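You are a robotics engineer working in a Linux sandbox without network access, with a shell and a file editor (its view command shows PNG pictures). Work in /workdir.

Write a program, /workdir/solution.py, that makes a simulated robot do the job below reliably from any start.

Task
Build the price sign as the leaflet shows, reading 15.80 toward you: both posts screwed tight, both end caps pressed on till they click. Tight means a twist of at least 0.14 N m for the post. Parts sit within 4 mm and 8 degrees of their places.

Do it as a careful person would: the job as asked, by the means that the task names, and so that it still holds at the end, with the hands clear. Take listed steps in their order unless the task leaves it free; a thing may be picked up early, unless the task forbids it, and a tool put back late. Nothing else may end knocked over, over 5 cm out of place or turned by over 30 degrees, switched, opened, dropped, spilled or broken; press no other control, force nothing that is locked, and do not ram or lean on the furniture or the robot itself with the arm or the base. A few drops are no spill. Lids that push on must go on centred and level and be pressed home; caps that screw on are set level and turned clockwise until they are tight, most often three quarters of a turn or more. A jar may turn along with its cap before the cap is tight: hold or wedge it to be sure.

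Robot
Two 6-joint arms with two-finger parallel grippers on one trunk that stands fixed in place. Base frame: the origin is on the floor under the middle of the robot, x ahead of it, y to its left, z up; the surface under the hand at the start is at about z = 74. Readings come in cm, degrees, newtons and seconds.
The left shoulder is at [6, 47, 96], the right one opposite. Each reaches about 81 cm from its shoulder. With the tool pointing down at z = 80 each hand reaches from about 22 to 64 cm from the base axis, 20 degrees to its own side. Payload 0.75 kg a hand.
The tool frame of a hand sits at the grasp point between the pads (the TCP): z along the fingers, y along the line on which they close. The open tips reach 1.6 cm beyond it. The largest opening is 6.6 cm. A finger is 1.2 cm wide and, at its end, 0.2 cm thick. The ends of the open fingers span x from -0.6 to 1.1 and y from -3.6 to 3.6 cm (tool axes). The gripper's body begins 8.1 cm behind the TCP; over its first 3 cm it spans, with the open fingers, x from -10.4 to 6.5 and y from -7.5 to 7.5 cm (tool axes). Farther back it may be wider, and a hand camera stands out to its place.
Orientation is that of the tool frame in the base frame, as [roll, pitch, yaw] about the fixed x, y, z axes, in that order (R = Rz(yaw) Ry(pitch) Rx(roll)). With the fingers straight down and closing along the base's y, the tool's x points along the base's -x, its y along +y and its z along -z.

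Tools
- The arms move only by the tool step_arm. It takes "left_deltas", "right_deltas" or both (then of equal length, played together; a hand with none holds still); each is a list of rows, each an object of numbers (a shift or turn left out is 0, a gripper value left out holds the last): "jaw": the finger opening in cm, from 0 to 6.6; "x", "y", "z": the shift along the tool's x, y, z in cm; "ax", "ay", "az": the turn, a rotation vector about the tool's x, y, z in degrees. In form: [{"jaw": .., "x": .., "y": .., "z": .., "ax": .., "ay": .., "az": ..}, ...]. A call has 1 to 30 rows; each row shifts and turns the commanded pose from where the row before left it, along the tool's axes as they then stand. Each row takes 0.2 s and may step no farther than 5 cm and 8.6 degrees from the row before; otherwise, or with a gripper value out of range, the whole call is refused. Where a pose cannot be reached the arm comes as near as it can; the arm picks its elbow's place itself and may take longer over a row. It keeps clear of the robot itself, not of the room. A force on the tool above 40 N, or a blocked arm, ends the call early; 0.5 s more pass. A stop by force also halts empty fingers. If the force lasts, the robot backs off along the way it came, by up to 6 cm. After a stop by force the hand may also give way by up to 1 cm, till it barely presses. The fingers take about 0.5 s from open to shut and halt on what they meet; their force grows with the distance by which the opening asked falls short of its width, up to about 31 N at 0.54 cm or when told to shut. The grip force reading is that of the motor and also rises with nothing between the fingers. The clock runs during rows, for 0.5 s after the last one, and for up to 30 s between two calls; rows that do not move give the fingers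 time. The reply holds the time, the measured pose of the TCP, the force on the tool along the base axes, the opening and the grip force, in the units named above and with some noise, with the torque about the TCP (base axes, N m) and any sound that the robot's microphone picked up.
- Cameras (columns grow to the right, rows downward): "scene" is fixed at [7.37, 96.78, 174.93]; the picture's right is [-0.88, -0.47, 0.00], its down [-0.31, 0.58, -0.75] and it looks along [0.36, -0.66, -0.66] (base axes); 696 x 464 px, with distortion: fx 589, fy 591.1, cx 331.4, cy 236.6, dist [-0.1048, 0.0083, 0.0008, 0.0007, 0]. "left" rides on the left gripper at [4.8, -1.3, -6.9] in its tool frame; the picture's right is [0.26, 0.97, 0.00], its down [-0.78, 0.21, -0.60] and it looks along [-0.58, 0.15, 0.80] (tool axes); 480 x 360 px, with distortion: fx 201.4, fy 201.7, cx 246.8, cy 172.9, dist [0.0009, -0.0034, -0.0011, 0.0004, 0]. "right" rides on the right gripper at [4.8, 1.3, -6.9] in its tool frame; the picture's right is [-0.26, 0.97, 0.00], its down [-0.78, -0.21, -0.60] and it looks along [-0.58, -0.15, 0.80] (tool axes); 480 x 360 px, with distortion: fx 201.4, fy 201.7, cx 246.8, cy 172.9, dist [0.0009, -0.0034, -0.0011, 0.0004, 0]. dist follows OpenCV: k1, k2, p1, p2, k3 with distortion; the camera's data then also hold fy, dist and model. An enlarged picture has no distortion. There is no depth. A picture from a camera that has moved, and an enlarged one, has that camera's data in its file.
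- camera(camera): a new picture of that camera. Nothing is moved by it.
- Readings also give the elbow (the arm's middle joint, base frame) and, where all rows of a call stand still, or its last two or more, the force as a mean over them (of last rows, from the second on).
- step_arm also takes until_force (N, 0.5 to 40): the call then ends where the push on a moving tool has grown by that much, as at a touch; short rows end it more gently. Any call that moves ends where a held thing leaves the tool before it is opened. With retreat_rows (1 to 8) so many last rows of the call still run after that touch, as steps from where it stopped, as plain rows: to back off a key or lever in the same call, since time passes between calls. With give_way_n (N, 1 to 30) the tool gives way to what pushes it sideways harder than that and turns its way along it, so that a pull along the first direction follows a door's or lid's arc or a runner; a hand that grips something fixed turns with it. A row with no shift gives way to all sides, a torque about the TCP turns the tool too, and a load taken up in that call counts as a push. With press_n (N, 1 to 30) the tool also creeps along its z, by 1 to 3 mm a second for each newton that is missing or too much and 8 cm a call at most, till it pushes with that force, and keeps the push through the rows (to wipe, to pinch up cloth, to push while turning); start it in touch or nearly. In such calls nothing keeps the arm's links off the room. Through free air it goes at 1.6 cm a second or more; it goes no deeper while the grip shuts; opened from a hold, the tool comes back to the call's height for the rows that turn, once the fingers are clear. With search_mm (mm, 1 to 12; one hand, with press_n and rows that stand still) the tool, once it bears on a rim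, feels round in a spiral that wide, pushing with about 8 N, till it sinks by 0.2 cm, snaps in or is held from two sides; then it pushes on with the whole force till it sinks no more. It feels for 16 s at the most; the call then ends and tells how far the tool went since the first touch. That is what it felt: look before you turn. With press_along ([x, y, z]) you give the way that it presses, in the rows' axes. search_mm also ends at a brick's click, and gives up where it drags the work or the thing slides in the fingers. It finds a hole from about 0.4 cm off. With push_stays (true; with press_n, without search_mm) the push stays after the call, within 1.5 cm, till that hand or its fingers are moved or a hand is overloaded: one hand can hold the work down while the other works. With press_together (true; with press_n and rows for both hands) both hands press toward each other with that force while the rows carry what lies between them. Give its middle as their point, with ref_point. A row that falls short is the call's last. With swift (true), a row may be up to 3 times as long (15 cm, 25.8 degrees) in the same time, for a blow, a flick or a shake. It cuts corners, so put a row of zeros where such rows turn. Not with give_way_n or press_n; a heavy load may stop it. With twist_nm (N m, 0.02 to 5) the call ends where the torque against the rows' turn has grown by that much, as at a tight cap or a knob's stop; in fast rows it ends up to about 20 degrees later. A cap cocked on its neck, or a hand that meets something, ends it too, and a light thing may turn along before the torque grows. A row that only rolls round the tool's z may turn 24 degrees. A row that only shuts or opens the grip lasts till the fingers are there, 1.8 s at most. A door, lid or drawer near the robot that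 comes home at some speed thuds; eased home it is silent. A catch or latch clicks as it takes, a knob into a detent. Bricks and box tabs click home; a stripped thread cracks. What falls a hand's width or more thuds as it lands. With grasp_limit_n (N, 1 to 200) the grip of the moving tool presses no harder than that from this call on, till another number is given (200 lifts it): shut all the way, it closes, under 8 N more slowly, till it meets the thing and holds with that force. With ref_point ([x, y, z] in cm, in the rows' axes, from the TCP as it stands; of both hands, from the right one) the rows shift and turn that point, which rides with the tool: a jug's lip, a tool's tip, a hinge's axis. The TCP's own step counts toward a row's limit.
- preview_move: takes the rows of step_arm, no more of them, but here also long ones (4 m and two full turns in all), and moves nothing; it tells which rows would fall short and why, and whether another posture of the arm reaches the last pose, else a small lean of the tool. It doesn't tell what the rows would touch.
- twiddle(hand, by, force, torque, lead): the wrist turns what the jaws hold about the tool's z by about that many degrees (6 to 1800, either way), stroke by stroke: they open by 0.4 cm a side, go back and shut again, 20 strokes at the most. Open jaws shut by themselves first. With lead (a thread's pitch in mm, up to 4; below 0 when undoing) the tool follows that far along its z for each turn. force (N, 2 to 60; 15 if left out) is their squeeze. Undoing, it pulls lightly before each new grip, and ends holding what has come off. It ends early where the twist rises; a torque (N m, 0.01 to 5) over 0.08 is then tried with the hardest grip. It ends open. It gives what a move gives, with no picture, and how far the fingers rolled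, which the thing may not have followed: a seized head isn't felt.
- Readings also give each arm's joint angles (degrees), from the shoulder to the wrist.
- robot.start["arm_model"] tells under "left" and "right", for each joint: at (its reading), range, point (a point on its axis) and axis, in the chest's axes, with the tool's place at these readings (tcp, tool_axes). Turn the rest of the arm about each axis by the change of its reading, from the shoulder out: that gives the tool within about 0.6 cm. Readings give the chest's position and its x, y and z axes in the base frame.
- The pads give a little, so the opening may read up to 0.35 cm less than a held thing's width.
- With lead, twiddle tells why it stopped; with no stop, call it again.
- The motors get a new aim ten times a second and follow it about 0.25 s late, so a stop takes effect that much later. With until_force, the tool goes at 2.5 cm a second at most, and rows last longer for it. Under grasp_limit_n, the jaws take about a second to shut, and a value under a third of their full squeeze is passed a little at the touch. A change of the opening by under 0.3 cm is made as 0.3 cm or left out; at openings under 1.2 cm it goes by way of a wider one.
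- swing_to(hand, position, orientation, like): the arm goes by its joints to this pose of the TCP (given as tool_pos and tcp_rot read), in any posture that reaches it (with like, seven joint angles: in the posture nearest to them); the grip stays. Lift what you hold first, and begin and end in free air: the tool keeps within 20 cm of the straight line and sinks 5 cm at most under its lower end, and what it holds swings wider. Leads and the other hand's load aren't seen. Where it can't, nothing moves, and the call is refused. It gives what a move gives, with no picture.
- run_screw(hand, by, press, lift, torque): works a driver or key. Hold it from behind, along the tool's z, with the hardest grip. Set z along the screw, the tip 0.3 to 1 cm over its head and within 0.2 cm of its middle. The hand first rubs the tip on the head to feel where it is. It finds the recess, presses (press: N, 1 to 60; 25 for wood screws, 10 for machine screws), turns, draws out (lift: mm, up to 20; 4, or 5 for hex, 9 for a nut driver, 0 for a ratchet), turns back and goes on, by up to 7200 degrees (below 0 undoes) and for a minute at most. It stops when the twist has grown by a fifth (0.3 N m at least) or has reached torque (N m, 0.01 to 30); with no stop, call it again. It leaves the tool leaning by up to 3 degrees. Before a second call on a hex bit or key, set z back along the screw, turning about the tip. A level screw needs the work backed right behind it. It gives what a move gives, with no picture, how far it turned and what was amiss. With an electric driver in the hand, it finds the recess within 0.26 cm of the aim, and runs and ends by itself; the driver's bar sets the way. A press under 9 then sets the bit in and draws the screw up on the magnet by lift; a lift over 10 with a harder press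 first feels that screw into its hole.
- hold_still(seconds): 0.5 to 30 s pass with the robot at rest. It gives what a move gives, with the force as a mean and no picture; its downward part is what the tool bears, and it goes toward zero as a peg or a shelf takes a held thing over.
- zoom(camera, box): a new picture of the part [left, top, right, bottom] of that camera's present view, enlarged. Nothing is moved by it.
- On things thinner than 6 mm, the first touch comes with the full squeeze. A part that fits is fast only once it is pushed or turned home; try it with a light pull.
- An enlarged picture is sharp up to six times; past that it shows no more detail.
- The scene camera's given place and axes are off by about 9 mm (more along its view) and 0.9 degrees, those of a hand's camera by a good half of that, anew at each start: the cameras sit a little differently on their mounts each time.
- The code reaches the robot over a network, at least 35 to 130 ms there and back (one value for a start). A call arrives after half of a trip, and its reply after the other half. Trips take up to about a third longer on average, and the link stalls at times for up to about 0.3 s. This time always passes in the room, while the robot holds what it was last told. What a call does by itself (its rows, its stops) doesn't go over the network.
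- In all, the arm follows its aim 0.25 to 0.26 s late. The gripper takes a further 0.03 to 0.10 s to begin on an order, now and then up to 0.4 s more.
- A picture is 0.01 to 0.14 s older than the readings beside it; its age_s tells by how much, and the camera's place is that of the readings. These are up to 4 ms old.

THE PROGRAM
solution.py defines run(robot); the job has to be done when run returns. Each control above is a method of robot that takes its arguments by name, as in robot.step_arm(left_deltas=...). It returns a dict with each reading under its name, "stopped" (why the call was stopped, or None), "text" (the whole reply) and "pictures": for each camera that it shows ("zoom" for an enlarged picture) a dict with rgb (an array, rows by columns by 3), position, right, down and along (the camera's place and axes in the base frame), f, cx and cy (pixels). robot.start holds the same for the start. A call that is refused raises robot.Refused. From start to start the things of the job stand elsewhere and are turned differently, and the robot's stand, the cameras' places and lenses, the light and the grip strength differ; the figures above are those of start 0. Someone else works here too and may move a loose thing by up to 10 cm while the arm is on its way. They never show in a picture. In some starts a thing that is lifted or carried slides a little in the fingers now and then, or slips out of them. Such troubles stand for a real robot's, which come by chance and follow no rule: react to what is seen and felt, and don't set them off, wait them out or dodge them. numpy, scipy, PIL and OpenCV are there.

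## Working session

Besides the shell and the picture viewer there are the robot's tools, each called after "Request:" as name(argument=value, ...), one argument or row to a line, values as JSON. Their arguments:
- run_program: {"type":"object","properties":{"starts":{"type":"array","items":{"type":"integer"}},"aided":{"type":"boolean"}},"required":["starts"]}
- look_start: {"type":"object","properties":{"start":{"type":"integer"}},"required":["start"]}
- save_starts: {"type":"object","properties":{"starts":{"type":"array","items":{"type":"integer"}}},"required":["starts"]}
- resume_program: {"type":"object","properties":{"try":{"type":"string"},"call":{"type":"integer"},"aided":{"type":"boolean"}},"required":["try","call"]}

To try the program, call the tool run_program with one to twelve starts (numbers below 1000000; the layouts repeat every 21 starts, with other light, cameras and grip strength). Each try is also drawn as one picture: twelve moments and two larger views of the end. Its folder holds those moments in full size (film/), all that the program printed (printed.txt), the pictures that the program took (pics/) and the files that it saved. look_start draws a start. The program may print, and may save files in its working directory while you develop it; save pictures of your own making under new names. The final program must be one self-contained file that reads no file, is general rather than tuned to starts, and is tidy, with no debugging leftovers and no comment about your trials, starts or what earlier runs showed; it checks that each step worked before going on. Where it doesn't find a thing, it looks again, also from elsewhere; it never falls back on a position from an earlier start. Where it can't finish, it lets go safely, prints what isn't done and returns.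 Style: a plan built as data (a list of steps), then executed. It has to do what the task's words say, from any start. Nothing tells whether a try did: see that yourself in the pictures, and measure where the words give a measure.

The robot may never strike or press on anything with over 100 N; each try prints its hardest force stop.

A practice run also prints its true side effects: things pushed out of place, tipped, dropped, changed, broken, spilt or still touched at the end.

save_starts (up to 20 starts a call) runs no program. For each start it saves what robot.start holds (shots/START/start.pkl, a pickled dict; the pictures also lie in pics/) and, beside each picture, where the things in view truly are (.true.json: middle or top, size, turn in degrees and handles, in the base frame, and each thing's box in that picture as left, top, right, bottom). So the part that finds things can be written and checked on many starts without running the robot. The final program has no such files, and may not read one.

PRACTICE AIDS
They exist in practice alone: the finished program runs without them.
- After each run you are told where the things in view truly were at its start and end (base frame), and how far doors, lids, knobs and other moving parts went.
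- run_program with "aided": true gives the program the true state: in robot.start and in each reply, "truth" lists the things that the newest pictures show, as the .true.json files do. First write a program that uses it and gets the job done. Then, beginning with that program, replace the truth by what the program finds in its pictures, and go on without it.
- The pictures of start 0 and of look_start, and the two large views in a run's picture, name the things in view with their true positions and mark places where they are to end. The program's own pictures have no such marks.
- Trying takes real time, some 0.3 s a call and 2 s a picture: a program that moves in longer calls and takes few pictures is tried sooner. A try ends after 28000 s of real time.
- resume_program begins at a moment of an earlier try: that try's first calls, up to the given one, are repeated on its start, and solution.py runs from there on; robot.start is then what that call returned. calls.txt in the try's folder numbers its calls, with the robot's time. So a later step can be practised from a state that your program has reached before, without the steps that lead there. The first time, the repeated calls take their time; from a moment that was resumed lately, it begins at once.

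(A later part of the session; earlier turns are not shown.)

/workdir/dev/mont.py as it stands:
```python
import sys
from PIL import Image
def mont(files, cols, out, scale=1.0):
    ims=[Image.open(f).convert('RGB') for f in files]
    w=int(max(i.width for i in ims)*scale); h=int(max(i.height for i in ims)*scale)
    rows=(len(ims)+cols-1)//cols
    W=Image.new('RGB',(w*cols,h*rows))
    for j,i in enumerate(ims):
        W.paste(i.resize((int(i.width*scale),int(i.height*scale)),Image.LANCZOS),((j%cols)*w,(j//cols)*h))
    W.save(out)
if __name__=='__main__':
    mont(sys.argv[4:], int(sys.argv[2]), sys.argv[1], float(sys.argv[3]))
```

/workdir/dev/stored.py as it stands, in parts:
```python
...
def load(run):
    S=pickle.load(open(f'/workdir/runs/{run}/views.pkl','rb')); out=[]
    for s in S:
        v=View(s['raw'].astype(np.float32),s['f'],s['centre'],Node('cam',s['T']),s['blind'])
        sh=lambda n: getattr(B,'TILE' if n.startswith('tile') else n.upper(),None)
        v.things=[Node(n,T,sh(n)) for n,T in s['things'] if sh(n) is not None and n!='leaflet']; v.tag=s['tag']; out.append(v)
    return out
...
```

Request:
run_program(
  starts=[0,11,15,16],
  aided=true,
)

```text
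start 0: the program ran to its end; ended at 169 s after 108 calls; force stops 0; side effects: none; picture: runs/034_start0/film.png
truly, at the start (base frame, cm): sign frame middle [49.7, -29.2, 79.5], turned -86.0 degrees; figure one tile middle [51.5, 26.9, 77.6], turned -90.0 degrees; figure five tile middle [58.5, 37.7, 77.6], turned -90.0 degrees; point tile middle [51.5, 32.3, 77.6], turned -90.0 degrees; figure eight tile middle [51.5, 43.1, 77.6], turned -90.0 degrees; figure zero tile middle [58.5, 43.1, 77.6], turned -90.0 degrees; top rail middle [57.0, -29.0, 75.4], turned -96.0 degrees; offer card middle [64.0, -25.0, 78.1], turned -90.0 degrees; post middle [44.1, 11.6, 75.2], turned -101.0 degrees; post middle [69.8, -22.9, 75.2], turned -74.0 degrees; end cap middle [38.6, 8.8, 75.1], turned -174.0 degrees; end cap middle [40.0, -13.2, 75.1], turned 108.0 degrees
truly, at the end (base frame, cm): sign frame middle [49.7, -29.2, 79.5], turned -86.0 degrees; figure one tile middle [51.5, 26.9, 77.6], turned -90.0 degrees; figure five tile middle [58.5, 37.7, 77.6], turned -90.0 degrees; point tile middle [51.5, 32.3, 77.6], turned -90.0 degrees; figure eight tile middle [51.5, 43.1, 77.6], turned -90.0 degrees; figure zero tile middle [58.5, 43.1, 77.6], turned -90.0 degrees; top rail middle [57.0, -29.0, 75.4], turned -96.0 degrees; offer card middle [64.0, -25.0, 78.1], turned -90.0 degrees; post middle [44.1, 11.6, 75.2], turned -101.0 degrees; post middle [69.8, -22.9, 75.2], turned -74.0 degrees; end cap middle [38.6, 8.8, 75.1], turned -174.0 degrees; end cap middle [40.0, -13.2, 75.1], turned 108.0 degrees

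start 11: the program ran to its end; ended at 178 s after 111 calls; force stops 0; side effects: none; picture: runs/034_start11/film.png
truly, at the start (base frame, cm): sign frame middle [56.6, -16.2, 79.5], turned -90.0 degrees; figure one tile middle [56.5, 31.9, 77.6], turned -90.0 degrees; figure five tile middle [63.5, 42.7, 77.6], turned -90.0 degrees; point tile middle [56.5, 37.3, 77.6], turned -90.0 degrees; figure eight tile middle [56.5, 48.1, 77.6], turned -90.0 degrees; figure zero tile middle [63.5, 48.1, 77.6], turned -90.0 degrees; top rail middle [61.3, -25.1, 75.4], turned -89.0 degrees; offer card middle [69.0, -20.0, 78.1], turned -90.0 degrees; post middle [68.6, 32.2, 75.2], turned 82.0 degrees; post middle [38.0, -17.1, 75.2], turned -71.0 degrees; end cap middle [47.6, 24.2, 75.1], turned -43.0 degrees; end cap middle [44.5, 2.5, 75.1], turned -168.0 degrees; figure three tile middle [56.5, 42.7, 77.6], turned -90.0 degrees
truly, at the end (base frame, cm): sign frame middle [56.6, -16.2, 79.5], turned -90.0 degrees; figure one tile middle [56.5, 31.9, 77.6], turned -90.0 degrees; figure five tile middle [63.5, 42.7, 77.6], turned -90.0 degrees; point tile middle [56.5, 37.3, 77.6], turned -90.0 degrees; figure eight tile middle [56.5, 48.1, 77.6], turned -90.0 degrees; figure zero tile middle [63.5, 48.1, 77.6], turned -90.0 degrees; top rail middle [61.3, -25.1, 75.4], turned -89.0 degrees; offer card middle [69.0, -20.0, 78.1], turned -90.0 degrees; post middle [68.6, 32.2, 75.2], turned 82.0 degrees; post middle [38.0, -17.1, 75.2], turned -71.0 degrees; end cap middle [47.6, 24.2, 75.1], turned -43.0 degrees; end cap middle [44.5, 2.5, 75.1], turned -168.0 degrees

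start 15: the program ran to its end; ended at 252 s after 224 calls; force stops 0; side effects: none; picture: runs/034_start15/film.png
truly, at the start (base frame, cm): sign frame middle [38.1, -23.9, 79.5], turned -103.0 degrees; figure one tile middle [46.5, 31.9, 77.6], turned -90.0 degrees; figure five tile middle [53.5, 42.7, 77.6], turned -90.0 degrees; point tile middle [46.5, 37.3, 77.6], turned -90.0 degrees; figure eight tile middle [46.5, 48.1, 77.6], turned -90.0 degrees; figure zero tile middle [53.5, 48.1, 77.6], turned -90.0 degrees; top rail middle [46.8, -20.6, 75.4], turned -92.0 degrees; offer card middle [59.0, -20.0, 78.1], turned -90.0 degrees; post middle [69.8, 12.6, 75.2], turned 42.0 degrees; post middle [35.1, 5.6, 75.2], turned 10.0 degrees; end cap middle [40.4, 18.8, 75.1], turned 157.0 degrees; end cap middle [36.7, 10.9, 75.1], turned -16.0 degrees; sign base middle [55.0, 10.0, 75.2], turned -90.0 degrees
truly, at the end (base frame, cm): sign frame middle [38.1, -23.9, 79.5], turned -103.0 degrees; figure one tile middle [46.5, 31.9, 77.6], turned -90.0 degrees; figure five tile middle [53.5, 42.7, 77.6], turned -90.0 degrees; point tile middle [46.5, 37.3, 77.6], turned -90.0 degrees; figure eight tile middle [46.5, 48.1, 77.6], turned -90.0 degrees; figure zero tile middle [53.5, 48.1, 77.6], turned -90.0 degrees; top rail middle [46.8, -20.6, 75.4], turned -92.0 degrees; offer card middle [59.0, -20.0, 78.1], turned -90.0 degrees; post middle [69.8, 12.6, 75.2], turned 42.0 degrees; post middle [35.1, 5.6, 75.2], turned 10.0 degrees; end cap middle [40.4, 18.8, 75.1], turned 157.0 degrees; end cap middle [36.7, 10.9, 75.1], turned -16.0 degrees; figure three tile middle [46.5, 42.7, 77.6], turned -90.0 degrees
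Trying to find all parts: not found: right post

start 16: the program ran to its end; ended at 174 s after 109 calls; force stops 0; side effects: none; picture: runs/034_start16/film.png
truly, at the start (base frame, cm): sign frame middle [34.9, -25.9, 79.5], turned 159.0 degrees; figure one tile middle [51.5, 16.9, 77.6], turned -90.0 degrees; figure five tile middle [58.5, 27.7, 77.6], turned -90.0 degrees; point tile middle [51.5, 22.3, 77.6], turned -90.0 degrees; figure eight tile middle [51.5, 33.1, 77.6], turned -90.0 degrees; figure zero tile middle [58.5, 33.1, 77.6], turned -90.0 degrees; top rail middle [57.8, -43.0, 75.4], turned 87.0 degrees; offer card middle [64.0, -35.0, 78.1], turned -90.0 degrees; post middle [59.1, 11.6, 75.2], turned 176.0 degrees; post middle [42.3, -1.0, 75.2], turned -120.0 degrees; end cap middle [69.9, 12.5, 75.1], turned 81.0 degrees; end cap middle [46.7, -15.2, 75.1], turned -7.0 degrees; sign base middle [60.0, -5.0, 75.2], turned -90.0 degrees; figure nine tile middle [58.5, 16.9, 77.6], turned -90.0 degrees; figure three tile middle [51.5, 27.7, 77.6], turned -90.0 degrees
truly, at the end (base frame, cm): sign frame middle [34.9, -25.9, 79.5], turned 159.0 degrees; figure one tile middle [51.5, 16.9, 77.6], turned -90.0 degrees; figure five tile middle [58.5, 27.7, 77.6], turned -90.0 degrees; point tile middle [51.5, 22.3, 77.6], turned -90.0 degrees; figure eight tile middle [51.5, 33.1, 77.6], turned -90.0 degrees; figure zero tile middle [58.5, 33.1, 77.6], turned -90.0 degrees; top rail middle [57.8, -43.0, 75.4], turned 87.0 degrees; offer card middle [64.0, -35.0, 78.1], turned -90.0 degrees; post middle [59.1, 11.6, 75.2], turned 176.0 degrees; post middle [42.3, -1.0, 75.2], turned -120.0 degrees; end cap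 middle [69.9, 12.5, 75.1], turned 81.0 degrees; end cap middle [46.7, -15.2, 75.1], turned -7.0 degrees
```

```bash
cd /workdir; for n in 0 11 15 16; do echo "=== $n"; grep -E "^##|!!|cmp|examine (left|right|frame|rail)|read " runs/034_start$n/log.txt | cut -c1-330 | head -42; done
```

```text
=== 0
## 0 find the large things t=0 cpu 1 wall 0
   examine frame scene [ 50.68 -28.43  79.55] -86.0 1.0 [0.95 0.88 0.99 0.86 0.98 0.93]
   examine rail scene [ 57.99 -28.31  75.4 ] 84.0 1.0 [1.   0.42 0.29 0.25 0.66 0.32 0.68 1.  ]
   examine left post scene [44.9  12.31 75.25] 79.0 0.0 [0.94 0.73 0.95 0.73 0.59 0.64 0.34 0.95 0.95]
   examine right post scene [ 70.85 -22.17  75.25] 17.0 0.0 [0.97 0.67 0.9  0.58 0.52 0.68 0.6  0.79 0.98 0.98]
   examine left cap scene [ 40.88 -12.7   75.1 ] 75.0 1.0 [1.   1.   1.   1.   0.54 0.57 0.44 0.38 1.   1.  ]
   examine right cap scene [39.43  9.4  75.1 ] 77.0 1.0 [1.   1.   1.   1.   0.39 0.43 0.48 0.5  1.   1.  ]
   cmp frame(51,-29 h-85 up1.0) d1.2 y-86; rail(58,-28 h84 up1.0) d1.2 y-96; card(65,-24 h-90 up1.0) d1.2 y-90; left post(45,12 h-101 up0.0) d1.1 y-101; right post(71,-22 h-163 up0.0) d1.3 y-74; left cap(41,-13 h76 up1.0) d1.0 y108; right cap(39,9 h77 up1.0) d1.0 y-174  
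## 1 calibrate the left arm t=0 cpu 11 wall 36
## 2 calibrate the right arm t=0 cpu 12 wall 58
## 3 find all parts t=0 cpu 15 wall 100
   examine frame right [ 50.31 -29.04  79.55] -86.0 1.0 [0.99 0.9  0.32 0.26 0.28 0.3  0.4  0.37 0.91 0.98]
   examine rail right [ 57.49 -28.93  75.4 ] 84.0 1.0 [0.97 0.84 0.53 0.85 0.35 0.47 0.31 0.47 0.85 0.99]
   examine right post right [ 70.39 -22.81  75.25] 16.0 0.0 [0.96 0.51 0.57 0.63 0.59 0.96 0.48 0.65 0.96 0.96]
   examine left cap right [ 40.68 -13.19  75.1 ] 81.0 1.0 [1.   0.68 0.87 0.73 0.3  0.32 0.3  0.29 0.71 1.  ]
   examine right cap right [39.21  8.85 75.1 ] 84.0 1.0 [0.97 0.57 0.8  0.75 0.4  0.28 0.35 0.27 0.79 0.97]
   examine left post right [44.46 11.59 75.25] 80.0 0.0 [0.98 0.71 0.98 0.98 0.65 0.71 0.71 0.98 0.98 0.98]
   cmp base(61,5 h-90 up1.0) d0.7 y-90; frame(50,-29 h-86 up1.0) d0.6 y-86; rail(58,-29 h84 up1.0) d0.6 y-96; card(65,-25 h-90 up1.0) d0.7 y-90; left post(44,12 h-100 up0.0) d0.4 y-101; right post(70,-23 h-164 up0.0) d0.7 y-74; left cap(39,9 h88 up1.0) d0.6 y-174; right cap(41,-13 h78 up1.0) d0.6 y108  
## 4 read the tiles t=0 cpu 21 wall 123
   read [4 3 1 5 6 0 7 2] [0.92 0.94 0.92 0.94 0.92 0.92 0.91 0.97]
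## end t=0 cpu 22 wall 129
=== 11
## 0 find the large things t=0 cpu 1 wall 0
   examine frame scene [ 57.38 -16.24  79.55] -89.0 1.0 [0.87 0.67 0.2  0.35 0.69 0.8 ]
   examine rail scene [ 62.12 -25.09  75.4 ] 91.0 1.0 [0.9  0.41 0.36 0.34 0.64 0.38 0.28 0.63 0.9 ]
   examine left post scene [ 38.72 -17.28  75.25] 109.0 0.0 [0.69 0.94 0.68 0.45 0.94 0.61 0.78 0.32 0.94 0.94]
   examine right post scene [69.05 32.22 75.25] -96.0 0.0 [0.6  0.2  0.66 0.44 0.45 0.48 0.4  0.54 0.77 0.76]
   examine left cap scene [45.14  2.27 75.1 ] 42.0 1.0 [1.   1.   1.   1.   0.47 0.43 0.31 0.49 1.   1.  ]
   examine right cap scene [48.14 24.03 75.1 ] 58.0 1.0 [0.85 1.   1.   0.91 0.37 0.48 0.41 0.35 1.   1.  ]
   cmp frame(57,-16 h-89 up1.0) d0.8 y-90; rail(62,-25 h91 up1.0) d0.8 y-89; card(70,-20 h-90 up1.0) d0.8 y-90; left post(39,-17 h-71 up0.0) d0.7 y-71; right post(69,32 h84 up0.0) d0.4 y82; left cap(45,2 h42 up1.0) d0.7 y-168; right cap(48,24 h58 up1.0) d0.6 y-43  
## 1 calibrate the left arm t=0 cpu 11 wall 34
## 2 calibrate the right arm t=0 cpu 13 wall 64
## 3 find all parts t=0 cpu 15 wall 102
   examine rail right [ 61.35 -25.06  75.4 ] 91.0 1.0 [0.98 0.71 0.69 0.5  0.45 0.5  0.95 0.47 0.97 0.97]
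   examine frame right [ 56.69 -16.01  79.55] -90.0 1.0 [0.86 0.81 0.42 0.44 0.55 0.5  0.72 0.56 0.8  0.89]
   examine left post right [ 37.67 -17.12  75.25] 112.0 0.0 [0.64 0.63 0.56 0.64 0.59 0.62 0.64]
   examine left cap left [44.54  2.68 75.1 ] 43.0 1.0 [1.   0.67 0.87 0.71 0.49 0.36 0.28 0.26 0.82 1.  ]
   examine right cap left [47.69 24.43 75.1 ] 68.0 1.0 [0.97 0.67 0.78 0.72 0.47 0.36 0.4  0.34 0.91 0.97]
   examine right post left [68.6  32.62 75.25] -98.0 0.0 [0.86 0.42 0.57 0.47 0.61 0.25 0.57 0.48 0.57 0.86]
   cmp base(65,10 h-90 up1.0) d0.3 y-90; frame(57,-16 h-90 up1.0) d0.2 y-90; rail(61,-25 h91 up1.0) d0.1 y-89; card(69,-20 h-90 up1.0) d0.2 y-90; left post(69,33 h82 up0.0) d0.4 y82; right post(38,-17 h-68 up0.0) d0.3 y-71; left cap(48,24 h68 up1.0) d0.2 y-43; right cap(45,3 h43 up1.0) d21.7 y-43  
## 4 read the tiles t=0 cpu 22 wall 129
   read [4 3 1 5 6 0 7 2] [0.92 0.92 0.91 0.94 0.93 0.92 0.88 0.96]
## end t=0 cpu 22 wall 133
=== 15
## 0 find the large things t=0 cpu 1 wall 0
   examine frame scene [ 37.05 -25.17  79.55] -103.0 1.0 [0.91 0.97 0.44 0.38 0.35 0.34 0.42 0.53 0.94 0.92]
   examine rail scene [ 45.84 -21.86  75.4 ] 88.0 1.0 [0.99 0.54 0.52 0.99 0.5  0.47 0.8  0.55 1.   1.  ]
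   cmp frame(37,-25 h-103 up1.0) d1.6 y-103; rail(46,-22 h88 up1.0) d1.6 y-92; card(58,-21 h-90 up1.0) d1.4 y-90 MISSING ['rack', 'left post', 'right post', 'left cap', 'right cap']
## 1 calibrate the left arm t=0 cpu 7 wall 26
## 2 calibrate the right arm t=0 cpu 8 wall 42
## 3 find all parts t=0 cpu 9 wall 61
   examine frame right [ 38.09 -24.54  79.55] -103.0 1.0 [0.98 0.77 0.34 0.63 0.97 0.54 0.93 0.29 0.96 0.98]
   examine rail right [ 46.71 -21.34  75.4 ] 88.0 1.0 [0.69 0.58 0.48 0.5  0.41 0.57 0.63 0.61 0.54 0.72]
   examine left post left [18.82 51.67 75.25] 94.0 0.0 [0.27 0.25 0.31 0.24 0.12 0.17 0.14 0.28 0.3  0.32]
   examine left post left [18.32 42.06 75.25] -90.0 0.0 [0.38 0.2  0.31 0.29 0.19 0.24 0.3  0.38 0.29 0.4 ]
   examine left post left [19.04 47.12 78.8 ] 44.0 1.0 [0.07 0.07]
   examine right post left [18.45 51.63 75.25] 88.0 0.0 [0.38 0.33 0.4  0.2  0.26 0.14 0.2  0.32 0.3  0.41]
   examine right post left [18.38 41.43 75.25] -91.0 0.0 [0.38 0.21 0.25 0.24 0.32 0.25 0.28 0.35 0.3  0.42]
   examine right post left [18.97 47.17 78.8 ] 44.0 1.0 [0.06 0.06]
   examine left cap left [18.31 55.68 75.1 ] 120.0 0.0 [0.1  0.11 0.14 0.15 0.12 0.   0.01 0.   0.13 0.15]
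   examine left cap left [18.07 50.21 75.1 ] -15.0 0.0 [0.   0.01 0.   0.02]
   examine left cap left [18.15 52.99 75.1 ] -103.0 -1.0 [0. 0.]
   examine right cap left [18.26 55.64 75.1 ] 75.0 0.0 [0.16 0.08 0.15 0.11 0.09 0.   0.01 0.   0.15 0.12]
   examine right cap left [18.06 50.2  75.1 ] -15.0 0.0 [0.   0.01 0.   0.01]
   examine right cap left [18.24 53.01 75.1 ] -103.0 -1.0 [0. 0.]
   examine left post left [18.83 35.98 75.25] 90.0 0.0 [0.47 0.39 0.28 0.46 0.36 0.27 0.5  0.41 0.36 0.47]
   examine left post left [18.97 51.73 75.25] -94.0 0.0 [0.36 0.43 0.24 0.43 0.36 0.4  0.32 0.33 0.37 0.38]
   examine left post left [19.01 44.63 75.25] -94.0 0.0 [0.41 0.29 0.33 0.38 0.33]
   examine right post left [18.83 36.19 75.25] 90.0 0.0 [0.49 0.33 0.36 0.43 0.35 0.4  0.51 0.36 0.38 0.45]
   examine right post left [18.99 51.48 75.25] -93.0 0.0 [0.32 0.45 0.21 0.44 0.32 0.48 0.34 0.27 0.41 0.43]
   examine right post left [18.89 44.06 75.25] 90.0 0.0 [0.32 0.31 0.36 0.32 0.45]
   examine left cap left [18.54 55.03 75.1 ] 90.0 0.0 [0.04 0.02 0.   0.03 0.03 0.01 0.04 0.04]
   examine left cap left [18.02 32.86 75.1 ] 30.0 1.0 [0.04 0.04 0.08 0.   0.06 0.02 0.07 0.07 0.07]
   examine left cap left [18.52 51.3  75.1 ] -90.0 0.0 [0.06 0.   0.03 0.06 0.05 0.07]
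   examine right cap left [18.54 55.04 75.1 ] 89.0 0.0 [0.05 0.02 0.01 0.02 0.03 0.01 0.04 0.05]
   examine right cap left [18.01 32.8  75.1 ] 30.0 1.0 [0.04 0.04 0.07 0.01 0.07 0.02 0.07 0.08 0.07]
   examine right cap left [18.5  51.04 75.1 ] -89.0 0.0 [0.05 0.   0.04 0.06 0.05 0.06]
   examine left post left [18.63 41.6  75.25] 89.0 0.0 [0.26 0.5  0.59 0.33 0.58]
   examine left post left [18.59 32.78 75.25] 90.0 0.0 [0.16 0.19 0.48 0.19 0.5 ]
   examine left post left [18.57 27.06 75.25] 90.0 0.0 [0.48 0.54 0.48 0.47 0.37 0.5 ]
   examine right post left [18.62 45.77 75.25] 89.0 0.0 [0.29 0.56 0.32 0.27 0.32]
   examine right post left [18.58 32.64 75.25] 90.0 0.0 [0.2  0.22 0.45 0.16 0.44]
   examine right post left [18.54 23.79 75.25] 90.0 0.0 [0.5  0.44 0.4  0.5  0.47 0.53]
   examine left cap left [18.2  54.23 75.1 ] -103.0 -1.0 [0.28 0.16 0.03 0.21 0.21 0.13 0.05 0.06 0.14 0.27]
   examine left cap left [18.17 50.46 75.1 ] 15.0 1.0 [0.   0.05 0.01 0.   0.03 0.02 0.05 0.04 0.06 0.06]
   examine right cap left [18.24 54.25 75.1 ] -103.0 -1.0 [0.24 0.14 0.03 0.2  0.21 0.06 0.03 0.05 0.17 0.26]
=== 16
## 0 find the large things t=0 cpu 1 wall 0
   examine frame scene [ 37.57 -26.    79.55] 160.0 1.0 [0.98 0.88 0.51 0.55 1.   0.52 0.51 0.55 0.97 1.  ]
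   examine rail scene [ 60.92 -42.81  75.4 ] 88.0 1.0 [0.98 0.43 0.4  0.31 0.29 0.48 0.51 0.98]
   examine left post scene [44.6  -1.07 75.25] 61.0 0.0 [0.96 0.63 0.67 0.89 0.95 0.39 0.44 0.53 0.96 0.96]
   examine right post scene [61.29 11.78 75.25] -2.0 0.0 [0.93 0.56 0.73 0.54 0.52 0.61 0.39 0.07 0.93 0.92]
   examine left cap scene [ 49.21 -15.29  75.1 ] 30.0 1.0 [1.   1.   1.   1.   0.28 0.54 0.37 0.36 1.   1.  ]
   examine right cap scene [72.13 12.92 75.1 ] 15.0 1.0 [1.   1.   1.   1.   0.55 0.5  0.43 0.37 1.   1.  ]
   cmp frame(38,-26 h160 up1.0) d2.7 y159; rail(61,-43 h88 up1.0) d3.2 y87; card(67,-35 h-89 up1.0) d3.0 y-90; left post(45,-1 h-119 up0.0) d2.3 y-120; right post(61,12 h178 up0.0) d2.2 y176; left cap(49,-15 h31 up1.0) d2.5 y-7; right cap(72,13 h15 up1.0) d2.3 y81  
## 1 calibrate the left arm t=0 cpu 12 wall 36
## 2 calibrate the right arm t=0 cpu 14 wall 64
## 3 find all parts t=0 cpu 16 wall 98
   examine rail right [ 58.44 -43.88  75.4 ] 86.0 1.0 [1.   0.48 0.3  1.   0.8  0.24 0.27 0.38 1.   1.  ]
   examine frame right [ 35.75 -26.37  79.55] 158.0 1.0 [0.93 0.74 0.18 0.93 0.2  0.73 0.18 0.31 0.96 0.9 ]
   examine left cap right [ 47.63 -15.67  75.1 ] 23.0 1.0 [1.   0.69 0.76 0.93 0.51 0.5  0.43 0.36 0.78 1.  ]
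   examine left post right [43.36 -1.26 75.25] 59.0 0.0 [0.97 0.67 0.67 0.97 0.67 0.97 0.97 0.62 0.97 0.97]
   examine right post right [60.38 11.21 75.25] -4.0 0.0 [0.94 0.58 0.66 0.66 0.67 0.61 0.54 0.95 0.71 0.69]
   examine right cap left [70.69 12.39 75.1 ] -58.0 -1.0 [0.73 0.83 0.8  0.62 0.4  0.32 0.31 0.39 0.72 0.84]
   cmp base(61,-5 h-90 up1.0) d1.2 y-90; frame(36,-26 h159 up1.0) d1.0 y159; rail(59,-43 h86 up1.0) d1.1 y87; card(65,-36 h-90 up1.0) d1.2 y-90; left post(60,11 h176 up0.0) d1.1 y176; right post(43,-1 h-120 up0.0) d1.0 y-120; left cap(71,12 h-58 up-1.0) d0.8 y81; right cap(48,-15 h23 up1.0) d0.9 y-7  
## 4 read the tiles t=0 cpu 22 wall 128
   read [4 3 1 5 6 0 7 2] [0.91 0.94 0.92 0.94 0.92 0.92 0.91 0.97]
## end t=0 cpu 22 wall 133
```

```bash
cd /workdir; head -12 runs/034_start15/log.txt | cut -c1-200; grep -nE "!!|^##|cmp" runs/034_start15/log.txt | cut -c1-400; grep -E "examine" runs/034_start15/log.txt | awk '!/\[ ?1[789]\./' | cut -c1-150 | head -40; ls runs/034_start15/pics | head -8; ls runs/034_start16/pics | tail -8
```

```text
## 0 find the large things t=0 cpu 1 wall 0
  v001 [7] scene f551 0.1s  (0)
   examine rack scene [48.91 42.15 74.85] -90.0 1.0 [0.54 0.54]
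   examine base scene [54.   10.55 74.7 ] -90.0 1.0 [0.83 0.6  0.87 0.87 0.87 0.88 0.87 0.83 0.87 0.88]
   examine leaflet scene [56.43 31.57 87.15] -83.0 1.0 [0.29 0.45 0.29 0.08 0.39 0.06 0.18 0.39 0.39 0.39]
   examine frame scene [ 37.05 -25.17  79.55] -103.0 1.0 [0.91 0.97 0.44 0.38 0.35 0.34 0.42 0.53 0.94 0.92]
   examine rail scene [ 45.84 -21.86  75.4 ] 88.0 1.0 [0.99 0.54 0.52 0.99 0.5  0.47 0.8  0.55 1.   1.  ]
   examine card stand scene [ 58.22 -21.27  75.  ] -90.0 1.0 [0.87 0.87 0.87 0.85]
== saved s1 at call 13
   cmp frame(37,-25 h-103 up1.0) d1.6 y-103; rail(46,-22 h88 up1.0) d1.6 y-92; card(58,-21 h-90 up1.0) d1.4 y-90 MISSING ['rack', 'left post', 'right post', 'left cap', 'right cap']
## 1 calibrate the left arm t=0 cpu 7 wall 26
  v002 [21] left f197 0.4s leaflet:0.01 frame:0.62 stud:0.57 (5)
1:## 0 find the large things t=0 cpu 1 wall 0
10:   cmp frame(37,-25 h-103 up1.0) d1.6 y-103; rail(46,-22 h88 up1.0) d1.6 y-92; card(58,-21 h-90 up1.0) d1.4 y-90 MISSING ['rack', 'left post', 'right post', 'left cap', 'right cap']
11:## 1 calibrate the left arm t=0 cpu 7 wall 26
16:## 2 calibrate the right arm t=0 cpu 8 wall 42
21:## 3 find all parts t=0 cpu 9 wall 61
114:!! TROUBLE find all parts : not found: right post
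141:   cmp base(55,9 h-90 up1.0) d0.7 y-90; frame(38,-24 h-103 up1.0) d0.5 y-103; rail(47,-21 h87 up1.0) d0.6 y-92; card(59,-21 h-90 up1.0) d0.8 y-90; left post(70,12 h41 up0.0) d0.6 y42; right post(35,5 h10 up0.0) d0.5 y10; left cap(41,19 h6 up1.0) d0.3 y157; right cap(37,11 h71 up1.0) d0.4 y-16  
142:## 4 read the tiles t=0 cpu 55 wall 224
161:## end t=0 cpu 56 wall 233
   examine rack scene [48.91 42.15 74.85] -90.0 1.0 [0.54 0.54]
   examine base scene [54.   10.55 74.7 ] -90.0 1.0 [0.83 0.6  0.87 0.87 0.87 0.88 0.87 0.83 0.87 0.88]
   examine leaflet scene [56.43 31.57 87.15] -83.0 1.0 [0.29 0.45 0.29 0.08 0.39 0.06 0.18 0.39 0.39 0.39]
   examine frame scene [ 37.05 -25.17  79.55] -103.0 1.0 [0.91 0.97 0.44 0.38 0.35 0.34 0.42 0.53 0.94 0.92]
   examine rail scene [ 45.84 -21.86  75.4 ] 88.0 1.0 [0.99 0.54 0.52 0.99 0.5  0.47 0.8  0.55 1.   1.  ]
   examine card stand scene [ 58.22 -21.27  75.  ] -90.0 1.0 [0.87 0.87 0.87 0.85]
   examine frame right [ 38.09 -24.54  79.55] -103.0 1.0 [0.98 0.77 0.34 0.63 0.97 0.54 0.93 0.29 0.96 0.98]
   examine rail right [ 46.71 -21.34  75.4 ] 88.0 1.0 [0.69 0.58 0.48 0.5  0.41 0.57 0.63 0.61 0.54 0.72]
   examine rack left [50.07 39.43 74.85] -90.0 1.0 [0.81 0.82]
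   examine left post right [81.39 51.95 78.8 ] 75.0 1.0 [0.29 0.3  0.3  0.34]
   examine left post right [78.22 36.77 78.8 ] 45.0 1.0 [0.32 0.3  0.31 0.24 0.26 0.33 0.33]
   examine left post right [71.56 33.08 75.25] 27.0 0.0 [0.28 0.33 0.45 0.49 0.37 0.46 0.57 0.51]
   examine right post right [82.59 54.51 78.8 ] 75.0 1.0 [0.29 0.29 0.32 0.28]
   examine right post right [78.2  36.78 78.8 ] 45.0 1.0 [0.31 0.28 0.32 0.25 0.24 0.31 0.33]
   examine right post right [71.61 32.92 75.25] 25.0 0.0 [0.3  0.29 0.42 0.44 0.39 0.51 0.45 0.57]
   examine left cap right [81.64 44.65 75.1 ] 14.0 0.0 [0.19 0.09 0.14 0.15 0.15 0.2 ]
   examine left cap right [72.91 39.19 75.1 ] 120.0 0.0 [0.18 0.15 0.12 0.17 0.09 0.17 0.09 0.21]
   examine left cap right [75.02 43.69 75.1 ] 120.0 0.0 [0.17 0.08 0.2  0.11 0.13 0.14 0.17 0.12 0.09 0.2 ]
   examine right cap right [81.81 45.27 75.1 ] 16.0 0.0 [0.32 0.09 0.12 0.1  0.12 0.33]
   examine right cap right [72.99 40.6  75.1 ] 75.0 1.0 [0.17 0.16 0.14 0.13 0.15 0.13 0.2  0.14]
   examine right cap right [75.11 43.84 75.1 ] 120.0 0.0 [0.16 0.06 0.22 0.11 0.19 0.12 0.18 0.1  0.19 0.19]
   examine left post right [81.62 51.41 78.8 ] 75.0 1.0 [0.13 0.14 0.13 0.14]
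   examine left post right [79.82 42.21 78.8 ] 75.0 1.0 [0.31 0.29 0.33 0.32 0.33]
   examine left post right [71.84 31.74 75.25] 167.0 0.0 [0.28 0.23 0.36 0.27 0.45 0.37 0.43 0.39 0.45 0.45]
   examine right post right [81.6  51.36 78.8 ] 75.0 1.0 [0.13 0.15 0.15 0.16]
   examine right post right [79.75 41.99 78.8 ] 75.0 1.0 [0.28 0.28 0.31 0.26 0.28]
   examine right post right [71.95 30.07 75.25] -15.0 0.0 [0.23 0.23 0.37 0.27 0.4  0.38 0.46 0.38 0.45 0.44]
   examine left cap right [71.19 37.63 75.1 ] 45.0 1.0 [0.18 0.15 0.11 0.03 0.17 0.09]
   examine left cap right [70.64 35.66 75.1 ] 149.0 0.0 [0.07 0.14 0.13 0.15 0.12 0.15 0.14]
   examine left cap right [81.48 44.93 75.1 ] 31.0 0.0 [0.13 0.17 0.21 0.15]
   examine right cap right [71.16 37.69 75.1 ] 45.0 1.0 [0.2  0.12 0.14 0.09 0.18 0.1 ]
   examine right cap right [70.2  35.15 75.1 ] 46.0 0.0 [0.03 0.15 0.19 0.15 0.17 0.23 0.23]
   examine right cap right [81.36 44.28 75.1 ] 28.0 0.0 [0.17 0.14 0.17 0.21]
   examine left post right [77.78 31.03 75.25] -167.0 0.0 [0.15 0.14 0.18 0.27 0.27 0.16 0.55 0.06 0.37 0.56]
   examine left post right [70.41 12.34 75.25] -139.0 0.0 [0.76 0.96 0.77 0.76 0.54 0.96 0.96]
   examine right post right [77.24 30.67 75.25] -5.0 0.0 [0.17 0.28 0.12 0.3  0.28 0.16 0.05 0.37 0.29]
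   examine right post right [80.7  35.84 75.25] 13.0 0.0 [0.06 0.07 0.23 0.19 0.27 0.4  0.29 0.27 0.34 0.4 ]
   examine right post scene [74.07 33.9  75.25] -172.0 0.0 [0.5  0.48 0.16 0.27 0.12 0.31 0.47 0.18 0.47 0.44]
   examine left cap scene [16.36 68.56 75.1 ] 15.0 1.0 [0.34 0.35 0.38 0.3  0.34 0.16 0.13 0.15 0.36 0.32]
   examine left cap scene [36.79 10.52 75.1 ] 75.0 1.0 [1. 1. 1. 1. 1. 1.]
000_left.json
000_left.png
000_right.json
000_right.png
000_scene.json
000_scene.png
009_zoom.json
009_zoom.png
126_zoom.json
126_zoom.png
127_scene.json
127_scene.png
130_zoom.json
130_zoom.png
131_scene.json
131_scene.png
```

```bash
cd /workdir; rm -f /tmp/m.png; ls runs/034_start15/v | wc -l; python3 dev/mont.py /tmp/m.png 2 0.9 runs/034_start15/pics/009_zoom.png runs/034_start15/v/002.jpg runs/034_start15/pics/127_scene.png $(ls runs/034_start15/v/* | tail -3 | head -1); sed -n '114,140p' runs/034_start15/log.txt | cut -c1-160 | grep -vE "examine .*\[ ?1[6789]\."
```

```text
32
!! TROUBLE find all parts : not found: right post
  v020 [167] scene f551 0.3s leaflet:0.51 card:0.70 flash:0.41 tile "0":0.59 left cap:0.67 right cap:0.73 stud:0.74 (14)
   examine right post scene [71.82 33.17 75.25] 24.0 0.0 [0.48 0.5  0.31 0.34 0.17 0.23 0.54 0.3  0.37 0.56]
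  v021 [173] left f197 0.1s leaflet:0.12 (4)
  v022 [176] left f197 0.3s leaflet:0.04 tile "0":0.68 stud:0.68 (9)
  v023 [181] left f197 0.1s  (4)
  v024 [186] left f197 0.3s leaflet:0.00 card:0.40 stud:0.67 (13)
   examine right post left [35.3   4.93 75.25] -171.0 0.0 [0.64 0.51 0.61 0.56 0.54 0.47 0.69 0.6  0.68 0.61]
  v025 [190] left f197 0.3s base:0.61 frame:0.70 card stand:0.69 card:0.35 spigot:0.35 (11)
   examine right post left [35.29  5.07 75.25] -170.0 0.0 [0.95 0.72 0.95 0.67 0.53 0.72 0.94 0.44 0.95 0.94]
  v026 [196] right f197 0.3s leaflet:0.16 card:0.43 (7)
   examine frame right [ 38.28 -24.43  79.55] -103.0 1.0 [0.97 0.78 0.68 0.28 0.24 0.97 0.27 0.79 0.95 0.97]
  v027 [199] right f197 0.2s leaflet:0.30 card:0.42 flash:0.70 (6)
   examine rail right [ 47.08 -21.22  75.4 ] 87.0 1.0 [0.99 0.57 0.91 0.54 0.36 0.97 0.99 0.91 0.98 0.98]
  v028 [203] right f197 0.3s base:0.68 leaflet:0.00 tile "0":0.37 (9)
   examine right post right [35.45  5.26 75.25] -170.0 0.0 [0.93 0.73 0.93 0.66 0.73 0.84 0.93 0.7  0.93 0.93]
  v029 [209] left f197 0.3s base:0.59 leaflet:0.02 (10)
   examine left cap left [36.92 10.61 75.1 ] 71.0 1.0 [0.96 0.68 0.91 0.43 0.32 0.29 0.29 0.4  0.92 0.96]
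  v030 [213] left f197 0.2s base:0.30 leaflet:0.65 (5)
   examine right cap left [40.63 18.66 75.1 ] 6.0 1.0 [0.97 0.97]
== saved s4 at call 214Traceback (most recent call last):
  File "/workdir/dev/mont.py", line 12, in <module>
    mont(sys.argv[4:], int(sys.argv[2]), sys.argv[1], float(sys.argv[3]))
    ~~~~^^^^^^^^^^^^^^^^^^^^^^^^^^^^^^^^^^^^^^^^^^^^^^^^^^^^^^^^^^^^^^^^^
  File "/workdir/dev/mont.py", line 4, in mont
    ims=[Image.open(f).convert('RGB') for f in files]
         ~~~~~~~~~~^^^
    fp = builtins.open(filename, "rb")
FileNotFoundError: [Errno 2] No such file or directory: 'runs/034_start15/pics/127_scene.png'
```

View /tmp/m.png

```text
The path /tmp/m.png does not exist. Please provide a valid path.
```

```bash
cd /workdir; ls runs/034_start15/pics | tr '\n' ' '; python3 dev/mont.py /tmp/m.png 2 0.9 runs/034_start15/pics/009_zoom.png runs/034_start15/v/020.jpg runs/034_start15/v/024.jpg runs/034_start15/v/032.jpg
```

```text
000_left.json 000_left.png 000_right.json 000_right.png 000_scene.json 000_scene.png 009_zoom.json 009_zoom.png 010_zoom.json 010_zoom.png 011_zoom.json 011_zoom.png 012_zoom.json 012_zoom.png 013_zoom.json 013_zoom.png 014_zoom.json 014_zoom.png 016_zoom.json 016_zoom.png 017_scene.json 017_scene.png 022_zoom.json 022_zoom.png 024_zoom.json 024_zoom.png 025_zoom.json 025_zoom.png 029_zoom.json 029_zoom.png 035_zoom.json 035_zoom.png 045_zoom.json 045_zoom.png 047_zoom.json 047_zoom.png 048_zoom.json 048_zoom.png 052_zoom.json 052_zoom.png 058_zoom.json 058_zoom.png 061_zoom.json 061_zoom.png 062_zoom.json 062_zoom.png 065_zoom.json 065_zoom.png 066_zoom.json 066_zoom.png 071_zoom.json 071_zoom.png 075_zoom.json 075_zoom.png 078_zoom.json 078_zoom.png 079_zoom.json 079_zoom.png 080_zoom.json 080_zoom.png 081_zoom.json 081_zoom.png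 082_zoom.json 082_zoom.png 084_zoom.json 084_zoom.png 085_zoom.json 085_zoom.png 086_zoom.json 086_zoom.png 087_zoom.json 087_zoom.png 088_zoom.json 088_zoom.png 089_zoom.json 089_zoom.png 090_zoom.json 090_zoom.png 091_zoom.json 091_zoom.png 092_zoom.json 092_zoom.png 096_zoom.json 096_zoom.png 097_zoom.json 097_zoom.png 098_zoom.json 098_zoom.png 099_zoom.json 099_zoom.png 100_zoom.json 100_zoom.png 101_zoom.json 101_zoom.png 102_zoom.json 102_zoom.png 103_zoom.json 103_zoom.png 104_zoom.json 104_zoom.png 105_zoom.json 105_zoom.png 106_zoom.json 106_zoom.png 108_zoom.json 108_zoom.png 109_zoom.json 109_zoom.png 112_zoom.json 112_zoom.png 113_zoom.json 113_zoom.png 115_zoom.json 115_zoom.png 116_zoom.json 116_zoom.png 117_zoom.json 117_zoom.png 118_zoom.json 118_zoom.png 119_zoom.json 119_zoom.png 120_zoom.json 120_zoom.png 121_zoom.json 121_zoom.png 122_zoom.json 122_zoom.png 123_zoom.json 123_zoom.png 129_zoom.json 129_zoom.png 130_zoom.json 130_zoom.png 131_zoom.json 131_zoom.png 133_zoom.json 133_zoom.png 134_zoom.json 134_zoom.png 135_zoom.json 135_zoom.png 136_zoom.json 136_zoom.png 137_zoom.json 137_zoom.png 138_zoom.json 138_zoom.png 139_zoom.json 139_zoom.png 140_zoom.json 140_zoom.png 141_zoom.json 141_zoom.png 142_zoom.json 142_zoom.png 144_zoom.json 144_zoom.png 145_zoom.json 145_zoom.png 147_zoom.json 147_zoom.png 148_zoom.json 148_zoom.png 149_zoom.json 149_zoom.png 150_zoom.json 150_zoom.png 151_zoom.json 151_zoom.png 152_zoom.json 152_zoom.png 153_zoom.json 153_zoom.png 154_zoom.json 154_zoom.png 155_zoom.json 155_zoom.png 156_zoom.json 156_zoom.png 157_zoom.json 157_zoom.png 160_zoom.json 160_zoom.png 161_zoom.json 161_zoom.png 163_zoom.json 163_zoom.png 164_zoom.json 164_zoom.png 165_zoom.json 165_zoom.png 166_zoom.json 166_zoom.png 167_zoom.json 167_zoom.png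 168_zoom.json 168_zoom.png 169_zoom.json 169_zoom.png 170_zoom.json 170_zoom.png 171_zoom.json 171_zoom.png 172_zoom.json 172_zoom.png 175_zoom.json 175_zoom.png 179_zoom.json 179_zoom.png 180_zoom.json 180_zoom.png 181_zoom.json 181_zoom.png 182_zoom.json 182_zoom.png 183_zoom.json 183_zoom.png 184_zoom.json 184_zoom.png 185_zoom.json 185_zoom.png 186_zoom.json 186_zoom.png 187_zoom.json 187_zoom.png 190_zoom.json 190_zoom.png 191_zoom.json 191_zoom.png 192_zoom.json 192_zoom.png 193_zoom.json 193_zoom.png 197_zoom.json 197_zoom.png 200_zoom.json 200_zoom.png 201_zoom.json 201_zoom.png 202_zoom.json 202_zoom.png 205_zoom.json 205_zoom.png 206_zoom.json 206_zoom.png 207_zoom.json 207_zoom.png 211_zoom.json 211_zoom.png 212_zoom.json 212_zoom.png 215_zoom.json 215_zoom.png 216_zoom.json 216_zoom.png 222_zoom.json 222_zoom.png 223_zoom.json 223_zoom.png 225_zoom.json 225_zoom.png 226_zoom.json 226_zoom.png 230_zoom.json 230_zoom.png 231_zoom.json 231_zoom.png 237_zoom.json 237_zoom.png 238_zoom.json 238_zoom.png 241_zoom.json 241_zoom.png 242_zoom.json 242_zoom.png 243_scene.json 243_scene.png 246_zoom.json 246_zoom.png 249_zoom.json 249_zoom.png 253_scene.json 253_scene.png 
```

View /tmp/m.png

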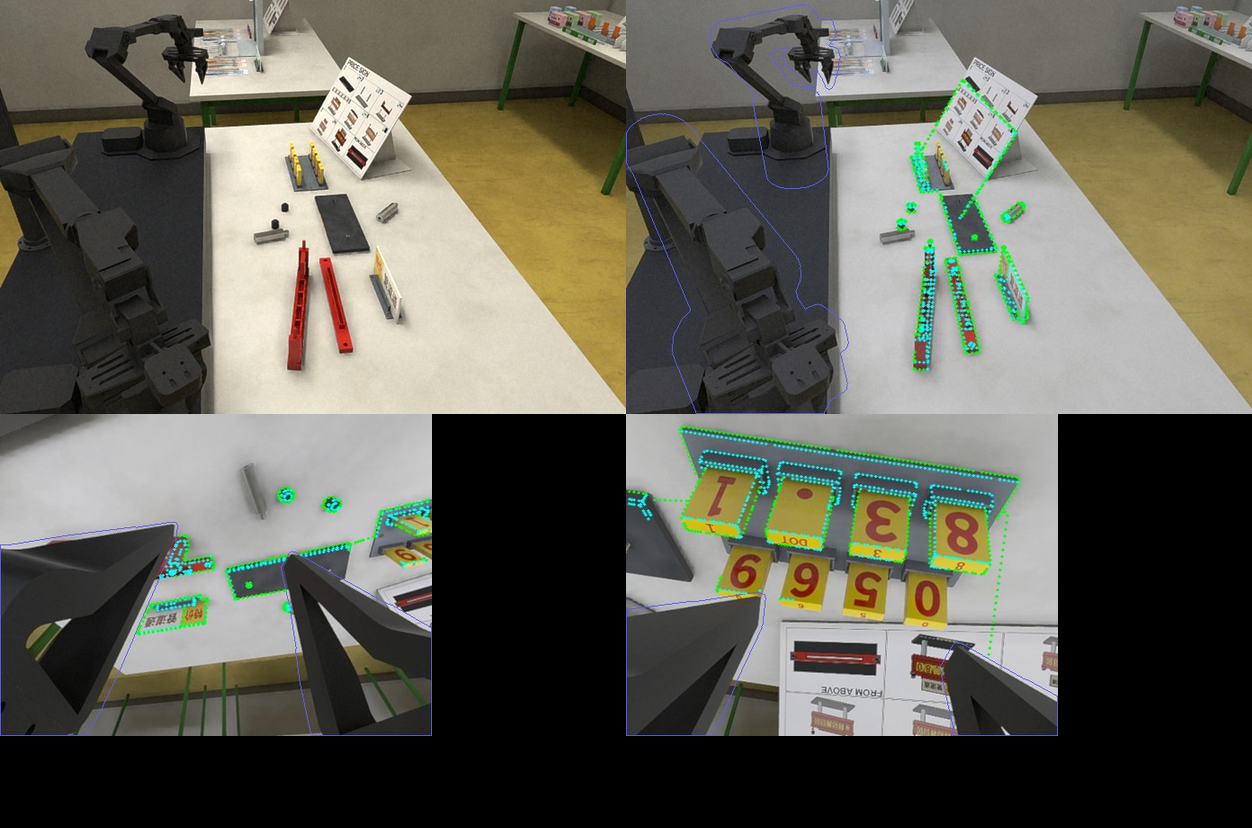

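```bash
cd /workdir; python3 - <<'EOF'
import pickle,glob,numpy as np
np.set_printoptions(precision=0,suppress=True)
for n in range(20):
    p=pickle.load(open(f'shots/{n}/start.pkl','rb'))['pictures']['scene']; print(n,np.array(p['position']),round(p['f']),end=' | ')
for f in sorted(glob.glob('runs/033*/data.pkl')):
    p=pickle.load(open(f,'rb'))['start']['pictures']['scene']; print(f[14:16],np.array(p['position']),round(p['f']),end=' | ')
EOF
cat runs/034_start15/pics/009_zoom.json | head -c 700
```

```text
0 [  7.  97. 175.] 589 | 1 [  3. -53. 202.] 589 | 2 [ 19.  96. 152.] 543 | 3 [-18.  97. 217.] 589 | 4 [ 11.  82. 164.] 514 | 5 [  3.  82. 196.] 589 | 6 [ 32.  92. 145.] 544 | 7 [-14.  58. 168.] 495 | 8 [ 50. 137. 160.] 589 | 9 [-19. 110. 184.] 589 | 10 [ 21.  66. 170.] 484 | 11 [ 34.  90. 164.] 514 | 12 [ 18.  93. 160.] 589 | 13 [  6. 118. 185.] 589 | 14 [ 21.  76. 156.] 461 | 15 [  24. -104.  157.] 589 | 16 [  9.  74. 160.] 516 | 17 [  4. -63. 163.] 540 | 18 [ 10.  97. 154.] 522 | 19 [ -2.  95. 191.] 589 | 21 [ 25.  79. 148.] 515 | 22 [  6.  84. 149.] 562 | 23 [ 19.  73. 175.] 545 | 24 [ 24.  72. 149.] 527 | 25 [ 10.  96. 145.] 589 | 28 [  3. 117. 175.] 589 | 29 [ 34.  90. 164.] 480 | 32 [ 35.  95. 159.] 524 | 33 [ 45.  91. 168.] 446 | 36 [-20.  90. 186.] 589 | 37 [ 33.  89. 148.] 524 | 38 [ 30.  79. 167.] 461 | {"position": [24.5, -103.52, 157.11], "right": [0.9893, -0.146, 0.0], "down": [-0.0813, -0.5507, -0.8307], "along": [0.1213, 0.8218, -0.5567], "f": 550.8, "cx": 330.6, "cy": 235.0, "age_s": 0.052}
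```

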